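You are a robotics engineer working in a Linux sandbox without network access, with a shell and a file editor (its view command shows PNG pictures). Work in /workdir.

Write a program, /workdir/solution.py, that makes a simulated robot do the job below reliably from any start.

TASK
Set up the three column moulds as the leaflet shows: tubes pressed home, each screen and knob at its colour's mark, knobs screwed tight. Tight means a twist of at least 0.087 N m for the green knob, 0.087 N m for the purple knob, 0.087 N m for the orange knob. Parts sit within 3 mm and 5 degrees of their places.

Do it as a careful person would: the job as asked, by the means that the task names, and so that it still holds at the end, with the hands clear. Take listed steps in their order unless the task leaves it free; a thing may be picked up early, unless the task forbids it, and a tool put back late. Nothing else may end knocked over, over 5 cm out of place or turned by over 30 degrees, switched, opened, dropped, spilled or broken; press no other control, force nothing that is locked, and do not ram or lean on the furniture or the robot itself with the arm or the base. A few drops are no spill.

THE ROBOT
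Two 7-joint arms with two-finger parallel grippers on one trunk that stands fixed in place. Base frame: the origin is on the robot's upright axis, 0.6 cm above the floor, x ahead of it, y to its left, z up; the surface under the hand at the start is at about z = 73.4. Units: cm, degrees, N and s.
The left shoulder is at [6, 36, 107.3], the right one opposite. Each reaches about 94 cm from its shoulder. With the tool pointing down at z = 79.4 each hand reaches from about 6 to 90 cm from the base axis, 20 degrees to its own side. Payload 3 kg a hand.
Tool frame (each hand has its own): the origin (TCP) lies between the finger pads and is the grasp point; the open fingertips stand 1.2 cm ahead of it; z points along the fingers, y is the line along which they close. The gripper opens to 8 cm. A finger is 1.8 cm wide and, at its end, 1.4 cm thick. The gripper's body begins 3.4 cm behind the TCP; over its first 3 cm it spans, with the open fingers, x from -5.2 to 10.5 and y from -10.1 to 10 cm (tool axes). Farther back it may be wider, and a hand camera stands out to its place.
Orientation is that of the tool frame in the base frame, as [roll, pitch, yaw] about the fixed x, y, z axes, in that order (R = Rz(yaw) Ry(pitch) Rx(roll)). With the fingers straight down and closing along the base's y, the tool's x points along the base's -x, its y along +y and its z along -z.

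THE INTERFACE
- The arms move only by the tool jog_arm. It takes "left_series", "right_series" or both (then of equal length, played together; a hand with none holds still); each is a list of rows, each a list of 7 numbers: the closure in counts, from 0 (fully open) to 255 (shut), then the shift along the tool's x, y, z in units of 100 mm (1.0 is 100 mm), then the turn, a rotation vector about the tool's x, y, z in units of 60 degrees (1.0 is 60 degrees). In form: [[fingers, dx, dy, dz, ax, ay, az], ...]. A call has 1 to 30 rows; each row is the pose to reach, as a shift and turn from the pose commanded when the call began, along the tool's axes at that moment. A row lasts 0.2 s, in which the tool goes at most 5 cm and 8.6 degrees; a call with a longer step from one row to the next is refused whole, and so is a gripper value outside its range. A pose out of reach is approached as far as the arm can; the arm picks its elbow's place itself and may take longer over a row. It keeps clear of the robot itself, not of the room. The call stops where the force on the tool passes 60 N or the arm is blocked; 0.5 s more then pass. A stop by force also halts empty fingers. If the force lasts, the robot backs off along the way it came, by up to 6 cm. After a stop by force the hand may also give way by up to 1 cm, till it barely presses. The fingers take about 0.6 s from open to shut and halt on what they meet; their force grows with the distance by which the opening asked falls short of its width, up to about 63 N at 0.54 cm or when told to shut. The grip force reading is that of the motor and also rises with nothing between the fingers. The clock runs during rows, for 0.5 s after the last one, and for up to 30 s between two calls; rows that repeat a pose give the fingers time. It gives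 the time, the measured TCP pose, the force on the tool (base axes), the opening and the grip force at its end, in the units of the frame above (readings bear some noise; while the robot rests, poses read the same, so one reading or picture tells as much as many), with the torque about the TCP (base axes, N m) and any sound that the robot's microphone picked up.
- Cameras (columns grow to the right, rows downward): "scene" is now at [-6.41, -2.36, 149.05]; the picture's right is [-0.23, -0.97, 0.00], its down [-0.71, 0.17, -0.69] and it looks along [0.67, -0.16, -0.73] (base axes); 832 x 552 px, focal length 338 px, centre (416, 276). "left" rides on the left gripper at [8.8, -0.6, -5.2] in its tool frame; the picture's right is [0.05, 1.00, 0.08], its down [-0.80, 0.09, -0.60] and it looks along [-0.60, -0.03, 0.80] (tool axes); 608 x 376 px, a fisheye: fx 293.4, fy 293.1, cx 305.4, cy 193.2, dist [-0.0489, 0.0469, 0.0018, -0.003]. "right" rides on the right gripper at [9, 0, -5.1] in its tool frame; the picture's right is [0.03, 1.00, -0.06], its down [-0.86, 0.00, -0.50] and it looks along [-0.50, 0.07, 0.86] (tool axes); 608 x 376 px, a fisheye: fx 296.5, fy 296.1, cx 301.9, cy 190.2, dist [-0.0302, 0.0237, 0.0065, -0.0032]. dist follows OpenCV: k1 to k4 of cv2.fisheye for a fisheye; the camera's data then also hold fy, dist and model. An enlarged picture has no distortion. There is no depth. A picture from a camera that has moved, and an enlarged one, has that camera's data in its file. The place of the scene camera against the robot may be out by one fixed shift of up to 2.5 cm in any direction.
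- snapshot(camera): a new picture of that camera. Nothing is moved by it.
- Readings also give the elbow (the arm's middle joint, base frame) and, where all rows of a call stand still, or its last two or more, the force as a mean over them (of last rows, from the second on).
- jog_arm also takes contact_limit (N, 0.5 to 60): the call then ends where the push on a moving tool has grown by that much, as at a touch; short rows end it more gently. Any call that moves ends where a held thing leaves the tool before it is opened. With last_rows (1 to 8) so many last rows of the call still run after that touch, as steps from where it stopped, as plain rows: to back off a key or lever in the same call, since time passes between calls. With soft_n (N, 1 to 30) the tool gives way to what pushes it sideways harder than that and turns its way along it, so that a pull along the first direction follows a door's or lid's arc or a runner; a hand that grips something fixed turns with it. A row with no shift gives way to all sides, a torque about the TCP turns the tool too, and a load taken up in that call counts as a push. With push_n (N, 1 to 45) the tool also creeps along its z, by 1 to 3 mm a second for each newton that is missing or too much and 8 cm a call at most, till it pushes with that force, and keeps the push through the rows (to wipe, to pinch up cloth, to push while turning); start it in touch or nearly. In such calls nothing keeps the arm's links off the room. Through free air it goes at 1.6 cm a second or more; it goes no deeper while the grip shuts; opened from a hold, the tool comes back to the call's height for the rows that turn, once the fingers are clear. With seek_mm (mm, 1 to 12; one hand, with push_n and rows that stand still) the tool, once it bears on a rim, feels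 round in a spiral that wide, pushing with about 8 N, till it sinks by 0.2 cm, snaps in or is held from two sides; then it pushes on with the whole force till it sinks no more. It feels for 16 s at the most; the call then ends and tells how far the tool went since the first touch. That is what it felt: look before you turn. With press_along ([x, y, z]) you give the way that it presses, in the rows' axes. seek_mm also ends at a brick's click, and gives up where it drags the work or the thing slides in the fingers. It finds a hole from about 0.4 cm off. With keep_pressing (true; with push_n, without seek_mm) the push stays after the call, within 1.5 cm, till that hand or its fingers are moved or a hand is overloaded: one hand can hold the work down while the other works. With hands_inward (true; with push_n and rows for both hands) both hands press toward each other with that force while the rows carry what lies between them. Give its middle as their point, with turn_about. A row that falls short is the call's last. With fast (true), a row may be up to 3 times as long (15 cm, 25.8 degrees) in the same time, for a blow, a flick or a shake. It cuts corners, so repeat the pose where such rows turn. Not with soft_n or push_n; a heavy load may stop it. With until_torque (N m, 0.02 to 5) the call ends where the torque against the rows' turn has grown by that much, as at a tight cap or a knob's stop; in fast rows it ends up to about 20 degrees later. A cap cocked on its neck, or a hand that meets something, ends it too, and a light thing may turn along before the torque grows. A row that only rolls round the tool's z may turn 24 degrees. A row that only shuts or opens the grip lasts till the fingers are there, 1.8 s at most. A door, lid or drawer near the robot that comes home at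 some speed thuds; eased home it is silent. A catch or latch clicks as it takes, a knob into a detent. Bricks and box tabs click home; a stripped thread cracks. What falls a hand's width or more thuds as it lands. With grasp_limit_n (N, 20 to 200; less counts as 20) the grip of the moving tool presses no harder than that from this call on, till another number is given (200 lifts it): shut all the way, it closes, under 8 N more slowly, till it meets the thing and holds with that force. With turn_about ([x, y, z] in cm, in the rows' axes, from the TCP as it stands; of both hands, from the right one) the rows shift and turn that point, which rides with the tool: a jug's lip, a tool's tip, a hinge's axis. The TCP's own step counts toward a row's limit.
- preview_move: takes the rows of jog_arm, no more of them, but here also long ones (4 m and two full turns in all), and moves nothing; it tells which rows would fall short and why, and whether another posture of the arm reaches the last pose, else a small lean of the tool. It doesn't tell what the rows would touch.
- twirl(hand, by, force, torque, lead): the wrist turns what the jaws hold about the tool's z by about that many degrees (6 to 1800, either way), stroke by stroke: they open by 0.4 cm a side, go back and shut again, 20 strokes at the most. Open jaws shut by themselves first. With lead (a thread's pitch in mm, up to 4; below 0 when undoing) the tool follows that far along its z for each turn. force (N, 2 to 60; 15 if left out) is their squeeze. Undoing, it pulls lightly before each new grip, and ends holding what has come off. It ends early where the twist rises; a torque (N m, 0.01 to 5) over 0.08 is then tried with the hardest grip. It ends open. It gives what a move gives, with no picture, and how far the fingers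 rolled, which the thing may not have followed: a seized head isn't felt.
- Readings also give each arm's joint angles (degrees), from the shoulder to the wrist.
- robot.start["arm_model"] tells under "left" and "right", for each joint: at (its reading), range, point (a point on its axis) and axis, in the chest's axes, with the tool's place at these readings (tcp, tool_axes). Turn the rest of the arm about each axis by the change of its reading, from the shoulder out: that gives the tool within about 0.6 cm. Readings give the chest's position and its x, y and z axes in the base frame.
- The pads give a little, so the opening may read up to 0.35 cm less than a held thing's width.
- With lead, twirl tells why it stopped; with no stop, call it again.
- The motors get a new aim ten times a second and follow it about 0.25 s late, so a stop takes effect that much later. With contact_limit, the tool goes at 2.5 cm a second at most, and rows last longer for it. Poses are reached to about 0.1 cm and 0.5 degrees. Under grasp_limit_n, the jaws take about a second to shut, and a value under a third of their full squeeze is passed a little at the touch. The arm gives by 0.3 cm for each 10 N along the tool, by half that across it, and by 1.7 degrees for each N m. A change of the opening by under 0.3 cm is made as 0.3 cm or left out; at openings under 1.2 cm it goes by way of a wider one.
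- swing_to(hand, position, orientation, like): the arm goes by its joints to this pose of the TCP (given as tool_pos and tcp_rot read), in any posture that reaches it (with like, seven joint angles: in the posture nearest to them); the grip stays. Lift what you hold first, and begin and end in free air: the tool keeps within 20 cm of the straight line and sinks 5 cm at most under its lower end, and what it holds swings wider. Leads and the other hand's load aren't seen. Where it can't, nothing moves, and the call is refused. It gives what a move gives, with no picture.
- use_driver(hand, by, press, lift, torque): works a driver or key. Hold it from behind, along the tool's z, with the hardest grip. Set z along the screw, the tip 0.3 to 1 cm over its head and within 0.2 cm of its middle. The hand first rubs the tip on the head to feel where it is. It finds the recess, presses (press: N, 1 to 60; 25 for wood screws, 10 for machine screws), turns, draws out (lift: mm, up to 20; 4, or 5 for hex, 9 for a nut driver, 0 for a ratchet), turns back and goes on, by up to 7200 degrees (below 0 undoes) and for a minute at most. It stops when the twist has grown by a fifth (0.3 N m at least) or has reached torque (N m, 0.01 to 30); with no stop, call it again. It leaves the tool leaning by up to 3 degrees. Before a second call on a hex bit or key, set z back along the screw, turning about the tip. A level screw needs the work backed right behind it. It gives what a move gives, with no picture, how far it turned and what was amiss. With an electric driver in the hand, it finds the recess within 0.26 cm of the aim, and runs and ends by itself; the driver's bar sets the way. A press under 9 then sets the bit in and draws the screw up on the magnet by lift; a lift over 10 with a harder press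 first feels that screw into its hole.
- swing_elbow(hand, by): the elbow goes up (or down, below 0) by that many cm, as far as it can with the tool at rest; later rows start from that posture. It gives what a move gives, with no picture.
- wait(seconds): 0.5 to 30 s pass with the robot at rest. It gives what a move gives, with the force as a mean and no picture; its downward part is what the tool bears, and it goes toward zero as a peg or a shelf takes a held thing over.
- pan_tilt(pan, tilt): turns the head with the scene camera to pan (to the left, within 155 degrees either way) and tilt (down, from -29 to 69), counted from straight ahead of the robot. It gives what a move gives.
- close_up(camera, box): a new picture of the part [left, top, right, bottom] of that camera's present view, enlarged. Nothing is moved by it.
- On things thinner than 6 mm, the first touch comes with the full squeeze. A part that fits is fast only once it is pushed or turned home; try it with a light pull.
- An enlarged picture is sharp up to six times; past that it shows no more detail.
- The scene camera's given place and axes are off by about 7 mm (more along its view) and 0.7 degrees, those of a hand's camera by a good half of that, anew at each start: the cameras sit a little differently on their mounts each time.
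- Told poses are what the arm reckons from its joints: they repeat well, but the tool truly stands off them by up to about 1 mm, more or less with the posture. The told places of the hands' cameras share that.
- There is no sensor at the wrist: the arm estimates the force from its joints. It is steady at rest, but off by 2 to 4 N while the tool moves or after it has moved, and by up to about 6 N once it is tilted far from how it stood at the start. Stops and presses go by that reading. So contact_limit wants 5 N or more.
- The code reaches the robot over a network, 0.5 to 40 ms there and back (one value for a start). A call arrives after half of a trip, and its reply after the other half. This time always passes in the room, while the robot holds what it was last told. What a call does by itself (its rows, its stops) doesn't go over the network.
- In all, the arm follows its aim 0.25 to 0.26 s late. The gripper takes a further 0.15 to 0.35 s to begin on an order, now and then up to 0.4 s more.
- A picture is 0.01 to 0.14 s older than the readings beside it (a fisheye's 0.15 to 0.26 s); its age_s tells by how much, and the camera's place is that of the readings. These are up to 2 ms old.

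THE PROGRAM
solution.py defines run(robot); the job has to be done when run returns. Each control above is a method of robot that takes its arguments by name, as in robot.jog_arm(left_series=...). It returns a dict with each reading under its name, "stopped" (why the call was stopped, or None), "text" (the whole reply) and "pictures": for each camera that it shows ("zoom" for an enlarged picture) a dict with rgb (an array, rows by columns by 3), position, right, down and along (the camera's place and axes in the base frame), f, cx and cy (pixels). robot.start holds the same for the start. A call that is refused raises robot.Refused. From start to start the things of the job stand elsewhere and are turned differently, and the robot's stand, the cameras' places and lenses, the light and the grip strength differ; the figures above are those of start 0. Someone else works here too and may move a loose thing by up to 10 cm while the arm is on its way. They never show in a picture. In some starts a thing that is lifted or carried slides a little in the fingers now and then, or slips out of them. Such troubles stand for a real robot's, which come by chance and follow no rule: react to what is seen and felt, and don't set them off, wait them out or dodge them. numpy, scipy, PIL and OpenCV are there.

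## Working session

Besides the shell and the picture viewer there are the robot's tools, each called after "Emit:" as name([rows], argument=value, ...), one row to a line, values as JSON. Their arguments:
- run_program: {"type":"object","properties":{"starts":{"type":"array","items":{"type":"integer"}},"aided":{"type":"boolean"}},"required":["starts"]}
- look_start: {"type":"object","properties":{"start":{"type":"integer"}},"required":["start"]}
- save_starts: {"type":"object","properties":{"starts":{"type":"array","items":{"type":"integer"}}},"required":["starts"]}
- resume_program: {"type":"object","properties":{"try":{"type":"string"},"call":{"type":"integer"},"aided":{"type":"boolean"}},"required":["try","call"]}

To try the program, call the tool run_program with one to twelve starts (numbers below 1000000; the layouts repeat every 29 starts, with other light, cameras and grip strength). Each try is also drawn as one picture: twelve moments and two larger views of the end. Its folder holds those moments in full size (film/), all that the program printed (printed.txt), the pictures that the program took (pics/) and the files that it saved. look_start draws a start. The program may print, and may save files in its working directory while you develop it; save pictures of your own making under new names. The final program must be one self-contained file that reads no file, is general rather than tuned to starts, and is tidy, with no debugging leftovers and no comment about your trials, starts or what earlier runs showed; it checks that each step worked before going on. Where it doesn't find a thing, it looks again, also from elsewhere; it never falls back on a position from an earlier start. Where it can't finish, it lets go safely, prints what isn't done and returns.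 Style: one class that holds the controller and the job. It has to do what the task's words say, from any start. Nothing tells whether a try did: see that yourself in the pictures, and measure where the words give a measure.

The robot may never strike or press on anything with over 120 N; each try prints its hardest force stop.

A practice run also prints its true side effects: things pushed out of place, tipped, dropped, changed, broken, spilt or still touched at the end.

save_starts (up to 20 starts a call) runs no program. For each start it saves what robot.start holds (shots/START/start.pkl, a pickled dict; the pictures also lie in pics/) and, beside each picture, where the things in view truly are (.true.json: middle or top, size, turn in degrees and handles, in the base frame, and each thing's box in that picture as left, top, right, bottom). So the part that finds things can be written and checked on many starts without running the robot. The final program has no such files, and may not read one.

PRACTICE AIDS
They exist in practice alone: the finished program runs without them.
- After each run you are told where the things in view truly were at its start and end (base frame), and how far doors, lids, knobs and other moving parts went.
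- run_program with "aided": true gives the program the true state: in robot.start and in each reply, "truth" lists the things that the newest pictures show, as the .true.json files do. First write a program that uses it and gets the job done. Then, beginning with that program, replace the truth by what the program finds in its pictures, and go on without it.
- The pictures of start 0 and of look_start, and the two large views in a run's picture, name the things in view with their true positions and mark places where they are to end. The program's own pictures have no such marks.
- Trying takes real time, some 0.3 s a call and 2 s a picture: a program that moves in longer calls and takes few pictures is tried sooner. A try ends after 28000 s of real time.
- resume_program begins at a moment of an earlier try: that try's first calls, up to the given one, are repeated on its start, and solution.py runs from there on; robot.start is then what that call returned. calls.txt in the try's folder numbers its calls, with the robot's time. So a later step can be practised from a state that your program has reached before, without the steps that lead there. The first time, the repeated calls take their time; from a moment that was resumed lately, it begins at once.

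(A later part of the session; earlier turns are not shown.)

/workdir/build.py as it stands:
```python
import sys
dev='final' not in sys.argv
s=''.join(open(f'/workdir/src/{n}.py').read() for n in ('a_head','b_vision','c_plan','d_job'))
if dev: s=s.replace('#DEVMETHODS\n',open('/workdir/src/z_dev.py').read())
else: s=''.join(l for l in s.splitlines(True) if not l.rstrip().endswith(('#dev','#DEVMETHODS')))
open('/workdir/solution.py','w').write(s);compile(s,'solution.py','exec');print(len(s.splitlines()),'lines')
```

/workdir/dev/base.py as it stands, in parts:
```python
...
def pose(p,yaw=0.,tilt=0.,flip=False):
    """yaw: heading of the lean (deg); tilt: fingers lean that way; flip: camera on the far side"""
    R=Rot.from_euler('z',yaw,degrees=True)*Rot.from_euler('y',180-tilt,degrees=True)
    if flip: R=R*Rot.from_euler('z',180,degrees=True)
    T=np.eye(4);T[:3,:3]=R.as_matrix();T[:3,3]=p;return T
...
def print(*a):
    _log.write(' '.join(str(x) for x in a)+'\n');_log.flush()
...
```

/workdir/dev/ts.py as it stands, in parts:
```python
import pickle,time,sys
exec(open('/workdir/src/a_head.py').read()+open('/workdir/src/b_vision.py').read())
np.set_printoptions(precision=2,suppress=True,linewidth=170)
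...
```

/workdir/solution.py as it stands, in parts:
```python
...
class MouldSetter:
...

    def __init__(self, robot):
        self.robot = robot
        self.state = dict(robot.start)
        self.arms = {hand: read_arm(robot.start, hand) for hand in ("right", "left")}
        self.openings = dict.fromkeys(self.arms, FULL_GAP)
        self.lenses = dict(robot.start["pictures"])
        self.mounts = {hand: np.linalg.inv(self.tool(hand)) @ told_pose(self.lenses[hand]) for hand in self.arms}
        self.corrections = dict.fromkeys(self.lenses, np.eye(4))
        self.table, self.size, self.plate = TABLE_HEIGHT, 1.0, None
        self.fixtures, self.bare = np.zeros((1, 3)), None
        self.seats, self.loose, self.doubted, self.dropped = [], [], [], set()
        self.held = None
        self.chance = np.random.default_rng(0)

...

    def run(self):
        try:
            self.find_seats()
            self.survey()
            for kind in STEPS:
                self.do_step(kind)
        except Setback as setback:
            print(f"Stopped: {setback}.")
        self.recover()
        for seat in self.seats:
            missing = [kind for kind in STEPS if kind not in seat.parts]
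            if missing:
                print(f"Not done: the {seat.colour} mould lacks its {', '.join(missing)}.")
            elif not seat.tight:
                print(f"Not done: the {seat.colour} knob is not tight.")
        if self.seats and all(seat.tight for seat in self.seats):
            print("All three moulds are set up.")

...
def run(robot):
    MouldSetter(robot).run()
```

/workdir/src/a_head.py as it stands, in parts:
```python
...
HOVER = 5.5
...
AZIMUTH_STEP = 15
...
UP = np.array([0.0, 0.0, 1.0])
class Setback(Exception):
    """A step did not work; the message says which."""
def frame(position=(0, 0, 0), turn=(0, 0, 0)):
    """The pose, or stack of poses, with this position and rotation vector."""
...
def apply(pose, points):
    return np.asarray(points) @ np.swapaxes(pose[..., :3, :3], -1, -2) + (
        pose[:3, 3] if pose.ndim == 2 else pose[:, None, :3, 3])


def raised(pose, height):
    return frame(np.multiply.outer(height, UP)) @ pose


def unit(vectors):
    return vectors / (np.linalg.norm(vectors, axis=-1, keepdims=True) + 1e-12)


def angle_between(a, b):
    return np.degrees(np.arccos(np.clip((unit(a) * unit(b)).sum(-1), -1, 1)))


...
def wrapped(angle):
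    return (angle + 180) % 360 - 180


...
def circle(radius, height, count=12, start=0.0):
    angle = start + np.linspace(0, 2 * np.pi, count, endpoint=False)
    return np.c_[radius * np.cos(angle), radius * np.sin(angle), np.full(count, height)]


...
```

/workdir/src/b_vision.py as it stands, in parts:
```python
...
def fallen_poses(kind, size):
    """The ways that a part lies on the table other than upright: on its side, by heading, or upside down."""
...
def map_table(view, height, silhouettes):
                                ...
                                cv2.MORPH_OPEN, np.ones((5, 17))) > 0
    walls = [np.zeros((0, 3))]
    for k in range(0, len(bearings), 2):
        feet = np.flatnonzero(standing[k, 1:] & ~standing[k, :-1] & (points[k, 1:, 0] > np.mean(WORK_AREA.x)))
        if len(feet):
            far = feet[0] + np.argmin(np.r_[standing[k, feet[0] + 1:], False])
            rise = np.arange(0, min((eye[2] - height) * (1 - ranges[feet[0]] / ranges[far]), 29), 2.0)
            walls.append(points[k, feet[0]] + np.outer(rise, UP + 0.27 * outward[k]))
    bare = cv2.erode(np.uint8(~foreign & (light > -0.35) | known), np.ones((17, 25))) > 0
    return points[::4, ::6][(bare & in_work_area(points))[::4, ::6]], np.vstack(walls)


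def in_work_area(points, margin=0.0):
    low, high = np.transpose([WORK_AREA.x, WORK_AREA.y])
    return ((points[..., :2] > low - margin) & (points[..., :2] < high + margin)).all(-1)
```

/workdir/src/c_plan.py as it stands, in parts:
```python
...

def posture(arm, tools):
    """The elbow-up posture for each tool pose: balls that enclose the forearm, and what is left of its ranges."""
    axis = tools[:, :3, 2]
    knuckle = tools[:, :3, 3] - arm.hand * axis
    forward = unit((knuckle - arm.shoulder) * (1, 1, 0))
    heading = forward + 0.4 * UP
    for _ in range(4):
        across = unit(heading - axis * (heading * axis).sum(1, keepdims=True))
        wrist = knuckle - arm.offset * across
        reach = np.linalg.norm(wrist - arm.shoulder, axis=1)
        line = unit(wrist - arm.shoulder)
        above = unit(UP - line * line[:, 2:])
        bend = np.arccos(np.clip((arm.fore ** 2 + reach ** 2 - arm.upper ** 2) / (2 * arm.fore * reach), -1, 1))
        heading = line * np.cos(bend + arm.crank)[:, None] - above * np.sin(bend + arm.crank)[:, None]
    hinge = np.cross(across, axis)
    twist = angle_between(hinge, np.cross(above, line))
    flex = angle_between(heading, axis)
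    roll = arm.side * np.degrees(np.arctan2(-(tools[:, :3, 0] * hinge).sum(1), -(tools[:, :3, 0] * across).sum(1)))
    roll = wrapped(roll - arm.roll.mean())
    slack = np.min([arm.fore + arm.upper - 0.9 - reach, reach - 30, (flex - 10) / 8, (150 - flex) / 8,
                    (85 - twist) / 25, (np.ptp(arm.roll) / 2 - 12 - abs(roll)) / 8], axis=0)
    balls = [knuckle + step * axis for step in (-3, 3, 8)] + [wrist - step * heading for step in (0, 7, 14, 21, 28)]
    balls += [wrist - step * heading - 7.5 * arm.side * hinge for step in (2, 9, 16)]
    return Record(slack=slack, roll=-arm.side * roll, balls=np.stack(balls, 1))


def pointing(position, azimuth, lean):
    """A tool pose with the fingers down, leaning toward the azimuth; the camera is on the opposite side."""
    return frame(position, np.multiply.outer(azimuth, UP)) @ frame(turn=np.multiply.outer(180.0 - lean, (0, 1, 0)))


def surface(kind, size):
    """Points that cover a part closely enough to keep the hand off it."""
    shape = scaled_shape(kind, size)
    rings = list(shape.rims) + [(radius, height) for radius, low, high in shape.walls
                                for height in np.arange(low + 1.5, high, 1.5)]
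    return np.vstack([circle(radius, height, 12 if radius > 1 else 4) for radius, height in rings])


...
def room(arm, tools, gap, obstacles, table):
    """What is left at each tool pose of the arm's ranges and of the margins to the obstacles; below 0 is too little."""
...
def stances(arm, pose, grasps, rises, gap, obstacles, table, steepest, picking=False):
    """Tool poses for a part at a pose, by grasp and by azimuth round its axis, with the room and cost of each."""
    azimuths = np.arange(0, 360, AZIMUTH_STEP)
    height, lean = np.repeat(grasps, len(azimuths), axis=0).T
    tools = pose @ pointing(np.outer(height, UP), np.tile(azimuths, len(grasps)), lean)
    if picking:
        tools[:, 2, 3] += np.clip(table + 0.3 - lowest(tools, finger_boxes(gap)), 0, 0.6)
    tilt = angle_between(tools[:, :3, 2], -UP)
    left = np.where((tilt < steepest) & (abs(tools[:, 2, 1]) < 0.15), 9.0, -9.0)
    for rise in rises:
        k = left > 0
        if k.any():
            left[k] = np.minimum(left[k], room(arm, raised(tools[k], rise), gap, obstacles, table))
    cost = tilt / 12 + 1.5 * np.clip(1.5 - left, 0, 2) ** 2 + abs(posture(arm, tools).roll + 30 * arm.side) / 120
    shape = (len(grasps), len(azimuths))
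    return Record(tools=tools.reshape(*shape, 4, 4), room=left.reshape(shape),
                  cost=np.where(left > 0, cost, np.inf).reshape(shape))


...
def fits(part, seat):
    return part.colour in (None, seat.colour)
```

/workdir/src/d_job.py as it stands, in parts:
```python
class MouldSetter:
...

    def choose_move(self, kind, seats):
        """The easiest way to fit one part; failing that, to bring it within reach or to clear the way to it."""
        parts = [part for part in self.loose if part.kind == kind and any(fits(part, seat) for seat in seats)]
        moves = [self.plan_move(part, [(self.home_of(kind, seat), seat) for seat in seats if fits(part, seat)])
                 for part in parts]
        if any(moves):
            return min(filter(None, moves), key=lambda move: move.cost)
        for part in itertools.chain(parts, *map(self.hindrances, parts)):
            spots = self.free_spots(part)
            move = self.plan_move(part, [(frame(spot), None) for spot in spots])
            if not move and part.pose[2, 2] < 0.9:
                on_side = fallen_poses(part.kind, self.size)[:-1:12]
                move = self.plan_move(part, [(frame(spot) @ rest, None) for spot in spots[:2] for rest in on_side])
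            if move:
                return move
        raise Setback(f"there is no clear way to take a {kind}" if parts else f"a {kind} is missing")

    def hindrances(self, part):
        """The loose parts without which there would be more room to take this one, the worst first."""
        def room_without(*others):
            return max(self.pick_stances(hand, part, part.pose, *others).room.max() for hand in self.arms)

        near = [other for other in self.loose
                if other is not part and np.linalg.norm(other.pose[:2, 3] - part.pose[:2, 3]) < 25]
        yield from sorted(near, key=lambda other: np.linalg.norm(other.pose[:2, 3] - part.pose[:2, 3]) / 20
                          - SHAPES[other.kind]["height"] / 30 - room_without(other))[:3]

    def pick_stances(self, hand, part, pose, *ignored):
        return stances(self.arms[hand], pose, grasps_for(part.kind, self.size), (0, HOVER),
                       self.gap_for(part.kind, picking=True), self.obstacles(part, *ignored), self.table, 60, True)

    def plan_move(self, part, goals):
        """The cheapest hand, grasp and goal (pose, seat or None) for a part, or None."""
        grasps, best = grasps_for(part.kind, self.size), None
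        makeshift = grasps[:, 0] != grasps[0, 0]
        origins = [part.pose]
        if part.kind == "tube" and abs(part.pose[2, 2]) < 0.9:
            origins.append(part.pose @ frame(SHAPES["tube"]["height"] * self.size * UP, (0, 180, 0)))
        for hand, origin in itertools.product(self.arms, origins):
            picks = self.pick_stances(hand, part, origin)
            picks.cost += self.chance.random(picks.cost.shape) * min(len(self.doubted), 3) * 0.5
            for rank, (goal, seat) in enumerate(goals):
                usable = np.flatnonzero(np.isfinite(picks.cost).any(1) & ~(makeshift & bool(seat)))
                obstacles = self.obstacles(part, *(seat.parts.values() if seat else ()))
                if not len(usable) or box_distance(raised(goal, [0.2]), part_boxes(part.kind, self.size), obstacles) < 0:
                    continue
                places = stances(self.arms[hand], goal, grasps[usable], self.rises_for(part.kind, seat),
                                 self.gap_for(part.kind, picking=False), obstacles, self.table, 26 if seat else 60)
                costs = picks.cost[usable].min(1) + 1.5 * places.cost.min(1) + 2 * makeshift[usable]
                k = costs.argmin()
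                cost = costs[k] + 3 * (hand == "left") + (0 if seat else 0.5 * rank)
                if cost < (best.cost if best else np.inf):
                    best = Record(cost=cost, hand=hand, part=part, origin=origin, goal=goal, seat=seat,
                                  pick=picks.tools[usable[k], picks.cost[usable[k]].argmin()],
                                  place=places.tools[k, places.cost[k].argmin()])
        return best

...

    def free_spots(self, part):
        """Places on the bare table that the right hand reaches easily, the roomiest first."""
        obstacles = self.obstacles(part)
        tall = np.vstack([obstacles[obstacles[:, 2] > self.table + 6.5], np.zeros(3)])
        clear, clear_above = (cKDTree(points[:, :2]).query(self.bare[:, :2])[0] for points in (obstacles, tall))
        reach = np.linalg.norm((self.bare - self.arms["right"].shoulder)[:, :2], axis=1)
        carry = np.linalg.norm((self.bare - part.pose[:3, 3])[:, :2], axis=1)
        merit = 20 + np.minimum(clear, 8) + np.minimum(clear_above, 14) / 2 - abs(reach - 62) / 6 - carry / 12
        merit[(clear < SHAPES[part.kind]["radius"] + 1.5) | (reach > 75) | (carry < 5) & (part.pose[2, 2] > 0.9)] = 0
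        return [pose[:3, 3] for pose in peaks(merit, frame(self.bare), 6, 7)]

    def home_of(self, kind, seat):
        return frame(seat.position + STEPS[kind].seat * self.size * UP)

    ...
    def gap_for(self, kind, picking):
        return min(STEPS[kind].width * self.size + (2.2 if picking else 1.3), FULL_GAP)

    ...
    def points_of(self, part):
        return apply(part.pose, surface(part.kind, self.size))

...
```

```bash
cd /workdir; python3 - <<'E'
s=open('src/c_plan.py').read()
a=s.index('def posture(');b=s.index('def pointing(')
s=s[:a]+'''def posture(arm, tools):
    """The elbow-up posture for each tool pose: balls that enclose the forearm, and what is left of its ranges."""
    axis = tools[:, :3, 2]
    knuckle = tools[:, :3, 3] - arm.hand * axis
    heading, above = unit((knuckle - arm.shoulder) * (1, 1, 0)), UP
    for _ in range(4):
        across = unit(np.cross(axis, np.cross(heading + 0.3 * above, axis)))
        wrist = knuckle - arm.offset * across
        reach = np.linalg.norm(wrist - arm.shoulder, axis=1)
        line = unit(wrist - arm.shoulder)
        above = unit(UP - line * line[:, 2:])
        bend = np.arccos(np.clip((arm.fore ** 2 + reach ** 2 - arm.upper ** 2) / (2 * arm.fore * reach), -1, 1))
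        heading = line * np.cos(bend + arm.crank)[:, None] - above * np.sin(bend + arm.crank)[:, None]
    hinge = np.cross(across, axis)
    twist = angle_between(hinge, np.cross(above, line))
    flex = angle_between(heading, axis) * np.sign((heading * across).sum(1))
    roll = arm.side * np.degrees(np.arctan2(-(tools[:, :3, 0] * hinge).sum(1), -(tools[:, :3, 0] * across).sum(1)))
    roll = wrapped(roll - arm.roll.mean())
    stretch = arm.fore + arm.upper - reach
    slack = np.min([stretch - 0.5, reach - 30, (flex + 12 - twist / 2) / 8, (150 - flex) / 8,
                    (85 - twist) / 25, (np.ptp(arm.roll) / 2 - 12 - abs(roll)) / 8], axis=0)
    balls = [knuckle + step * axis for step in (-3, 3, 8)] + [wrist - step * heading for step in (0, 7, 14, 21, 28)]
    balls += [wrist - step * heading - 7.5 * arm.side * hinge for step in (2, 9, 16)]
    return Record(slack=slack, stretch=stretch, roll=-arm.side * roll, balls=np.stack(balls, 1))


'''+s[b:]
s=s.replace('''    azimuths = np.arange(0, 360, AZIMUTH_STEP)
''','''    x, y, _ = (pose[:3, 3] - arm.shoulder) @ pose[:3, :3]
    azimuths = np.arange(0, 360, AZIMUTH_STEP) + (np.degrees(np.arctan2(y, x)) if abs(pose[2, 2]) > 0.9 else 0)
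''')
s=s.replace('''    if picking:
''','''    if picking:
        # Near the table or the end of the arm's reach, the tips of the pads take the part.
        inward = unit(np.cross(tools[:, :3, 1], np.cross((arm.shoulder - pose[:3, 3]) * (1, 1, 0), tools[:, :3, 1])))
        tools[:, :3, 3] += inward * (np.clip(1.3 - posture(arm, tools).stretch, 0, 0.65) * (abs(lean) > 30))[:, None]
''')
open('src/c_plan.py','w').write(s)
s=open('src/b_vision.py').read()
s=s.replace('''    bare = cv2.erode(np.uint8(~foreign & (light > -0.35) | known), np.ones((17, 25))) > 0
    return points[::4, ::6][(bare & in_work_area(points))[::4, ::6]], np.vstack(walls)
''','''    patches = cv2.connectedComponents(cv2.erode(np.uint8(~foreign & (light > -0.35) | known), np.ones((17, 25))))[1]
    bare = (patches == 1 + np.bincount(patches.ravel(), minlength=2)[1:].argmax()) & in_work_area(points)
    return points[::4, ::6][bare[::4, ::6]], np.vstack(walls)
''')
open('src/b_vision.py','w').write(s)
s=open('src/d_job.py').read()
a=s.index('    def choose_move(');b=s.index('    def pick_stances(')
s=s[:a]+'''    def choose_move(self, kind, seats):
        """The easiest way to fit one part; failing that, to bring it within reach or to clear the way to it.

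        Parts that the growing columns are about to shut off are fetched first.
        """
        move = self.plan_fetch([part for part in self.loose if self.gets_shut_off(part, kind)])
        if move:
            return move
        parts = [part for part in self.loose if part.kind == kind and any(fits(part, seat) for seat in seats)]
        moves = [self.plan_move(part, [(self.home_of(kind, seat), seat) for seat in seats if fits(part, seat)])
                 for part in parts]
        move = min(filter(None, moves), key=lambda one: one.cost, default=None) or self.plan_fetch(parts)
        if not move:
            raise Setback(f"there is no clear way to take a {kind}" if parts else f"a {kind} is missing")
        return move

    def gets_shut_off(self, part, kind):
        columns = [apply(self.home_of(kind, seat), surface(kind, self.size)) for seat in self.seats]
        return self.room_to_pick(part, np.vstack([self.obstacles(*self.loose)] + columns), enough=0.4) < 0.4

    def plan_fetch(self, parts):
        """A move that stands one of the parts on a free spot, or takes a neighbour out of its way, or None."""
        for part in itertools.chain(parts, *map(self.hindrances, parts)):
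            spots = self.free_spots(part)
            move = self.plan_move(part, [(frame(spot), None) for spot in spots])
            if not move and part.pose[2, 2] < 0.9:
                on_side = fallen_poses(part.kind, self.size)[:-1:12]
                move = self.plan_move(part, [(frame(spot) @ rest, None) for spot in spots[:2] for rest in on_side])
            if move:
                return move
        return None

    def hindrances(self, part):
        """The loose parts that stand in the way of the best grasp that this part would have without them."""
        options = {hand: self.pick_stances(hand, part, part.pose, self.obstacles(*self.loose)) for hand in self.arms}
        hand = min(options, key=lambda name: options[name].cost.min())
        if np.isfinite(options[hand].cost).any():
            tools = raised(options[hand].tools.reshape(-1, 4, 4)[options[hand].cost.argmin()], np.array([0, HOVER]))
            self.keep_free.extend([tools[0, :3, 3], *posture(self.arms[hand], tools).balls[0, :5]])
            for other in self.loose:
                if other is not part and room(self.arms[hand], tools, self.gap_for(part.kind, picking=True),
                                              self.points_of(other), self.table).min() <= 0:
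                    yield other

    def room_to_pick(self, part, obstacles, enough):
        most = -np.inf
        for hand in self.arms:
            if most < enough:
                most = max(most, self.pick_stances(hand, part, part.pose, obstacles).room.max())
        return most

'''+s[b:]
s=s.replace('''    def gets_shut_off(self, part, kind):
        columns = [apply(self.home_of(kind, seat), surface(kind, self.size)) for seat in self.seats]
        return self.room_to_pick(part, np.vstack([self.obstacles(*self.loose)] + columns), enough=0.4) < 0.4
''','''    def gets_shut_off(self, part, kind):
        columns = [apply(self.home_of(kind, seat), surface(kind, self.size)) for seat in self.seats]
        obstacles = np.vstack([self.obstacles(*self.loose)] + columns)
        return all(self.pick_stances(hand, part, part.pose, obstacles).room.max() < 0.4 for hand in self.arms)
''')
a=s.index('    def room_to_pick(');b=s.index('    def pick_stances(')
s=s[:a]+s[b:]
s=s.replace("def pick_stances(self, hand, part, pose, *ignored):","def pick_stances(self, hand, part, pose, obstacles):").replace("picking=True), self.obstacles(part, *ignored), self.table, 60, True)","picking=True), obstacles, self.table, 60, picking=True)")
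s=s.replace("picks = self.pick_stances(hand, part, origin)","picks = self.pick_stances(hand, part, origin, self.obstacles(part))")
s=s.replace('''        for part in itertools.chain(parts, *map(self.hindrances, parts)):
            spots = self.free_spots(part)
''','''        for part, keep_free in itertools.chain([(part, []) for part in parts], *map(self.hindrances, parts)):
            spots = self.free_spots(part, keep_free)
''').replace('''            self.keep_free.extend([tools[0, :3, 3], *posture(self.arms[hand], tools).balls[0, :5]])
''','''            lane = [*apply(tools[0], circle(9, -8)), *posture(self.arms[hand], tools).balls[0]]
''').replace("                    yield other\n","                    yield other, lane\n")
s=s.replace('''"""The loose parts that stand in the way of the best grasp that this part would have without them."""''','''"""The loose parts that stand in the way of this part's best grasp, each with points that mark that way."""''')
s=s.replace("def free_spots(self, part):","def free_spots(self, part, keep_free=()):").replace('''        obstacles = self.obstacles(part)
        tall''','''        obstacles = np.vstack([self.obstacles(part), *keep_free])
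        tall''')
open('src/d_job.py','w').write(s)
E
python3 build.py; python3 dev/tp.py
```

```text
1362 lines
0 c0/0 c0/0 tL0/0 cL18/18 c0/0 s0/0 g35/35 t0/0 t0/0 t0/0 s0/0 s0/0 s6/6 g0/0 g0/0 g0/0 k0/0 [r270/0] k0/0 [r270/0] k0/0 [r270/0]  ['tube', 'cup', 'screen', 'guide'] rows 971 20s
1 c0/0 c25/25 c18/18 c12/12 t0/0 t6/6 tL25/25 s6/6 s12/12 s35/35 s6/6 g0/0 g6/6 gL12/12 g12/12 k0/0 [r270/0] k6/6 [r270/0] k12/12 [r75/12]  ['cup', 'screen', 'guide'] rows 888 15s
2 c0/0 c0/0 c45/45 c0/0 t0/0 t6/6 tL6/6 t0/0 s0/0 s6/6 s18/18 g0/0 g0/0 g0/0 k0/0 [r270/0] k0/0 [r270/0] k0/0 [r270/0]  ['cup', 'tube'] rows 837 16s
3 c0/0 c12/12 tL0/0 cL45/45 c0/0 t0/0 t18/18 tL6/6 t0/0 s0/0 s0/0 s6/6 g0/0 g0/0 g6/6 k0/0 [r270/0] k0/0 [r270/0] k6/6 [r270/0]  ['tube', 'cup', 'tube'] rows 925 16s
4 c0/0 c0/0 cL18/18 t0/0 t6/6 tL18/18 t0/0 s6/6 s18/18 sL18/18 g0/0 g0/0 g12/12 k0/0 [r270/0] k0/0 [r270/0] k12/12 [r90/12]  ['tube'] rows 857 14s
5 k0/0 c0/0 c0/0 cL6/6 k0/0 t0/0 t18/18 tL6/6 s0/0 s12/12 s25/25 g0/0 g0/0 gL12/12 k0/0 [r270/0] k6/6 [r270/0] k12/12 [l120/12]  ['knob', 'knob'] rows 955 16s
6 tL45/45 c6/6 c6/6 cL25/25 t0/0 t0/0 tL25/25 s0/0 s6/6 s12/12 g0/0 g6/6 g12/12 k0/0 [r270/0] k6/6 [r270/0] k12/12 [r75/12]  ['tube'] rows 905 14s
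7 c0/0 c0/0 c0/0 k12/12 t0/0 t0/0 tL25/25 t0/0 s12/12 g6/6 s0/0 s0/0 s12/12 g0/0 g0/0 g0/0 k0/0 [r270/0] k0/0 [r270/0] k0/0 [r270/0]  ['knob', 'tube', 'screen', 'guide'] rows 863 17s
8 c25/25 c0/0 c6/6 cL18/18 t0/0 t18/18 tL0/0 t0/0 s12/12 s18/18 s45/45 s6/6 g0/0 g6/6 gL18/18 k0/0 [r270/0] k6/6 [r150/6] k12/12 [r90/18]  ['cup', 'tube', 'screen'] rows 1009 16s
9 c0/0 c0/0 c6/6 t0/0 tL25/25 tL0/0 t0/0 s0/0 s12/12 s12/12 g0/0 g0/0 gL18/18 g6/6 k0/0 [r270/0] k6/6 [r150/12] k6/6 [r270/0]  ['tube', 'guide'] rows 812 15s
12 c0/0 c0/0 c18/18 t0/0 t0/0 t12/12 s0/0 s25/25 sL25/25 g0/0 g0/0 g6/6 k0/0 [r270/0] k0/0 [r270/0] k6/6 [r90/12]  [] rows 699 15s
18 c0/0 c0/0 c6/6 g18/18 t0/0 t18/18 tL18/18 s0/0 s12/12 s35/35 s0/0 g0/0 g0/0 g18/18 k0/0 [r270/0] k0/0 [r270/0] k6/6 [r120/6]  ['guide', 'screen'] rows 804 16s
```

Emit:
run_program(starts=[0,2,10])

```text
start 0: the program crashed; ended at 10 s after 6 calls; force stops 0; side effects: none; picture: runs/013_start0/film.png
truly, at the start (base frame, cm): end cup middle [60.7, 7.4, 74.7], turned -93.0 degrees; green screen middle [82.6, -47.1, 81.7], turned -81.0 degrees; centring guide middle [55.0, -34.5, 74.4], turned -122.0 degrees; end cup middle [69.0, 7.1, 74.7], turned -121.0 degrees; purple screen middle [57.8, -50.9, 81.7], turned -63.0 degrees; centring guide middle [74.8, -43.3, 74.4], turned -104.0 degrees; end cup middle [83.1, 4.2, 74.7], turned -95.0 degrees; orange screen middle [71.9, -55.9, 81.7], turned -124.0 degrees; centring guide middle [93.2, -41.0, 74.4], turned -120.0 degrees; clear tube middle [56.0, 17.3, 79.2], turned -91.0 degrees; green knob middle [62.0, -19.5, 74.7], turned -64.0 degrees; clear tube middle [64.1, 16.5, 79.2], turned -109.0 degrees; purple knob middle [65.8, -15.6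, 74.7], turned -111.0 degrees; clear tube middle [80.0, 12.9, 79.2], turned -91.0 degrees; orange knob middle [66.7, -31.7, 74.7], turned -75.0 degrees; cross divider middle [66.9, 58.9, 75.9], turned -91.0 degrees
truly, at the end (base frame, cm): end cup middle [60.7, 7.4, 74.7], turned -93.0 degrees; green screen middle [82.6, -47.1, 81.7], turned -81.0 degrees; centring guide middle [55.0, -34.5, 74.4], turned -122.0 degrees; end cup middle [69.0, 7.1, 74.7], turned -121.0 degrees; purple screen middle [57.8, -50.9, 81.7], turned -63.0 degrees; centring guide middle [74.8, -43.3, 74.4], turned -104.0 degrees; end cup middle [83.1, 4.2, 74.7], turned -95.0 degrees; orange screen middle [71.9, -55.9, 81.7], turned -124.0 degrees; centring guide middle [93.2, -41.0, 74.4], turned -120.0 degrees; clear tube middle [56.0, 17.3, 79.2], turned -91.0 degrees; green knob middle [62.0, -19.5, 74.7], turned -64.0 degrees; clear tube middle [64.1, 16.5, 79.2], turned -109.0 degrees; purple knob middle [65.8, -15.6, 74.7], turned -111.0 degrees; clear tube middle [80.0, 12.9, 79.2], turned -91.0 degrees; orange knob middle [66.7, -31.7, 74.7], turned -75.0 degrees
Traceback (most recent call last):
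  File "solution.py", line 1362, in run
    MouldSetter(robot).run()
    ~~~~~~~~~~~~~~~~~~~~~~^^
  File "solution.py", line 694, in run
    self.find_seats()
    ~~~~~~~~~~~~~~~^^
  File "solution.py", line 1073, in find_seats
    plate = find_plate(view, middle, (14, 26), 1.0)
  File "solution.py", line 406, in find_plate
    looks = np.linalg.norm(left - right) / (2 * SEAT_SPACING * size)
                                                ^^^^^^^^^^^^
NameError: name 'SEAT_SPACING' is not defined

start 2: the program crashed; ended at 10 s after 6 calls; force stops 0; side effects: none; picture: runs/013_start2/film.png
truly, at the start (base frame, cm): end cup middle [62.5, -38.8, 74.4], turned -107.0 degrees; green screen middle [60.3, -58.3, 81.4], turned -121.0 degrees; centring guide middle [58.7, -49.1, 74.1], turned -136.0 degrees; end cup middle [66.8, -8.0, 74.4], turned -95.0 degrees; purple screen middle [90.2, -43.5, 81.4], turned -116.0 degrees; centring guide middle [60.5, 5.1, 74.1], turned -107.0 degrees; end cup middle [79.8, 4.4, 74.4], turned -79.0 degrees; orange screen middle [71.8, -51.4, 81.4], turned -98.0 degrees; centring guide middle [80.6, -45.6, 74.1], turned -95.0 degrees; clear tube middle [62.4, 13.6, 78.9], turned -95.0 degrees; green knob middle [56.8, -27.7, 74.3], turned -134.0 degrees; clear tube middle [72.5, 10.1, 78.9], turned -99.0 degrees; purple knob middle [56.8, -21.2, 74.3], turned -84.0 degrees; clear tube middle [83.4, 12.0, 78.9], turned -84.0 degrees; orange knob middle [65.7, -29.8, 74.3], turned -110.0 degrees
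truly, at the end (base frame, cm): end cup middle [62.5, -38.8, 74.4], turned -107.0 degrees; green screen middle [60.3, -58.3, 81.4], turned -121.0 degrees; centring guide middle [58.7, -49.1, 74.1], turned -136.0 degrees; end cup middle [66.8, -8.0, 74.4], turned -95.0 degrees; purple screen middle [90.2, -43.5, 81.4], turned -116.0 degrees; centring guide middle [60.5, 5.1, 74.1], turned -107.0 degrees; end cup middle [79.8, 4.4, 74.4], turned -79.0 degrees; orange screen middle [71.8, -51.4, 81.4], turned -98.0 degrees; centring guide middle [80.6, -45.6, 74.1], turned -95.0 degrees; clear tube middle [62.4, 13.6, 78.9], turned -95.0 degrees; green knob middle [56.8, -27.7, 74.3], turned -134.0 degrees; clear tube middle [72.5, 10.1, 78.9], turned -99.0 degrees; purple knob middle [56.8, -21.2, 74.3], turned -84.0 degrees; clear tube middle [83.4, 12.0, 78.9], turned -84.0 degrees; orange knob middle [65.7, -29.8, 74.3], turned -110.0 degrees
Traceback (most recent call last):
  File "solution.py", line 1362, in run
    MouldSetter(robot).run()
    ~~~~~~~~~~~~~~~~~~~~~~^^
  File "solution.py", line 694, in run
    self.find_seats()
    ~~~~~~~~~~~~~~~^^
  File "solution.py", line 1073, in find_seats
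    plate = find_plate(view, middle, (14, 26), 1.0)
  File "solution.py", line 406, in find_plate
    looks = np.linalg.norm(left - right) / (2 * SEAT_SPACING * size)
                                                ^^^^^^^^^^^^
NameError: name 'SEAT_SPACING' is not defined

start 10: the program crashed; ended at 8 s after 6 calls; force stops 0; side effects: none; picture: runs/013_start10/film.png
truly, at the start (base frame, cm): end cup middle [72.6, -41.0, 75.3], turned -115.0 degrees; green screen middle [79.1, -45.5, 82.4], turned -102.0 degrees; centring guide middle [82.0, 11.5, 75.0], turned -101.0 degrees; end cup middle [73.0, 4.6, 75.3], turned -86.0 degrees; purple screen middle [70.4, -54.7, 82.4], turned -56.0 degrees; centring guide middle [65.4, -1.0, 75.0], turned -85.0 degrees; end cup middle [63.4, -38.0, 75.3], turned -93.0 degrees; orange screen middle [60.7, -48.5, 82.4], turned -72.0 degrees; centring guide middle [94.7, -38.2, 75.0], turned -47.0 degrees; clear tube middle [60.3, 18.9, 79.9], turned -116.0 degrees; green knob middle [60.0, -22.0, 75.3], turned -113.0 degrees; clear tube middle [71.2, 12.8, 79.9], turned -108.0 degrees; purple knob middle [72.3, -26.4, 75.3], turned -121.0 degrees; clear tube middle [90.7, 16.3, 79.9], turned -81.0 degrees; orange knob middle [66.7, -30.7, 75.3], turned -77.0 degrees; cross divider middle [66.6, 59.5, 76.4], turned -88.0 degrees
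truly, at the end (base frame, cm): end cup middle [72.6, -41.0, 75.3], turned -115.0 degrees; green screen middle [79.1, -45.5, 82.4], turned -102.0 degrees; centring guide middle [82.0, 11.5, 75.0], turned -101.0 degrees; end cup middle [73.0, 4.6, 75.3], turned -86.0 degrees; purple screen middle [70.4, -54.7, 82.4], turned -56.0 degrees; centring guide middle [65.4, -1.0, 75.0], turned -85.0 degrees; end cup middle [63.4, -38.0, 75.3], turned -93.0 degrees; orange screen middle [60.7, -48.5, 82.4], turned -72.0 degrees; centring guide middle [94.7, -38.2, 75.0], turned -47.0 degrees; clear tube middle [60.3, 18.9, 79.9], turned -116.0 degrees; green knob middle [60.0, -22.0, 75.3], turned -113.0 degrees; clear tube middle [71.2, 12.8, 79.9], turned -108.0 degrees; purple knob middle [72.3, -26.4, 75.3], turned -121.0 degrees; clear tube middle [90.7, 16.3, 79.9], turned -81.0 degrees; orange knob middle [66.7, -30.7, 75.3], turned -77.0 degrees
Traceback (most recent call last):
  File "solution.py", line 1362, in run
    MouldSetter(robot).run()
    ~~~~~~~~~~~~~~~~~~~~~~^^
  File "solution.py", line 694, in run
    self.find_seats()
    ~~~~~~~~~~~~~~~^^
  File "solution.py", line 1073, in find_seats
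    plate = find_plate(view, middle, (14, 26), 1.0)
  File "solution.py", line 406, in find_plate
    looks = np.linalg.norm(left - right) / (2 * SEAT_SPACING * size)
                                                ^^^^^^^^^^^^
NameError: name 'SEAT_SPACING' is not defined
```

```bash
cd /workdir; sed -i 's/SEAT_SPACING/PLATE.spacing/' src/b_vision.py; cat >> build.py <<'E'
import dis,builtins,re,types
g={};code=compile(s,'solution.py','exec');exec(code,g)
def walk(c):
    for i in dis.get_instructions(c):
        if i.opname=='LOAD_GLOBAL' and i.argval not in g and not hasattr(builtins,i.argval): print('UNDEFINED',i.argval,c.co_name)
    for k in c.co_consts:
        if isinstance(k,types.CodeType): walk(k)
walk(code)
init=s[s.index('def __init__'):s.index('def run(self')]
for a in sorted(set(re.findall(r'self\.(\w+)',s))):
    if not hasattr(g['MouldSetter'],a) and 'self.'+a not in init: print('NO ATTR',a)
for n in re.findall(r'def (\w+)',s)+re.findall(r'^([A-Z_]+) =',s,re.M):
    if len(re.findall(r'\b'+n+r'\b',s))<2 and n!='__init__': print('UNUSED',n)
if not dev:
    for k,l in enumerate(s.splitlines()):
        if len(l)>120: print('LONG',k+1,len(l))
E
python3 build.py
```

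```text
1362 lines
```

Emit:
run_program(starts=[2])

```text
start 2: the program ran to its end; ended at 1223 s after 789 calls; force stops 0; side effects: none; picture: runs/014_start2/film.png
truly, at the start (base frame, cm): end cup middle [62.5, -38.8, 74.4], turned -107.0 degrees; green screen middle [60.3, -58.3, 81.4], turned -121.0 degrees; centring guide middle [58.7, -49.1, 74.1], turned -136.0 degrees; end cup middle [66.8, -8.0, 74.4], turned -95.0 degrees; purple screen middle [90.2, -43.5, 81.4], turned -116.0 degrees; centring guide middle [60.5, 5.1, 74.1], turned -107.0 degrees; end cup middle [79.8, 4.4, 74.4], turned -79.0 degrees; orange screen middle [71.8, -51.4, 81.4], turned -98.0 degrees; centring guide middle [80.6, -45.6, 74.1], turned -95.0 degrees; clear tube middle [62.4, 13.6, 78.9], turned -95.0 degrees; green knob middle [56.8, -27.7, 74.3], turned -134.0 degrees; clear tube middle [72.5, 10.1, 78.9], turned -99.0 degrees; purple knob middle [56.8, -21.2, 74.3], turned -84.0 degrees; clear tube middle [83.4, 12.0, 78.9], turned -84.0 degrees; orange knob middle [65.7, -29.8, 74.3], turned -110.0 degrees
truly, at the end (base frame, cm): end cup middle [79.4, -21.9, 76.0], turned -98.0 degrees; green screen middle [80.1, -11.7, 83.5], turned -50.0 degrees; centring guide middle [79.4, -21.8, 86.9], turned -110.0 degrees; end cup middle [80.1, -11.8, 76.0], turned -104.0 degrees; purple screen middle [79.4, -21.8, 83.5], turned -54.0 degrees; centring guide middle [80.0, -11.7, 86.9], turned -137.0 degrees; end cup middle [78.6, -31.9, 76.0], turned 101.0 degrees; orange screen middle [78.6, -31.9, 83.5], turned -46.0 degrees; centring guide middle [78.6, -31.9, 86.9], turned -31.0 degrees; clear tube middle [80.1, -11.8, 81.0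], turned -92.0 degrees; green knob middle [80.1, -11.7, 92.1], turned 67.0 degrees; clear tube middle [78.6, -31.9, 81.0], turned -137.0 degrees; purple knob middle [79.4, -21.8, 92.1], turned 106.0 degrees; clear tube middle [79.4, -21.9, 81.0], turned -110.0 degrees; orange knob middle [78.6, -31.9, 92.1], turned 85.0 degrees
All three moulds are set up.
```

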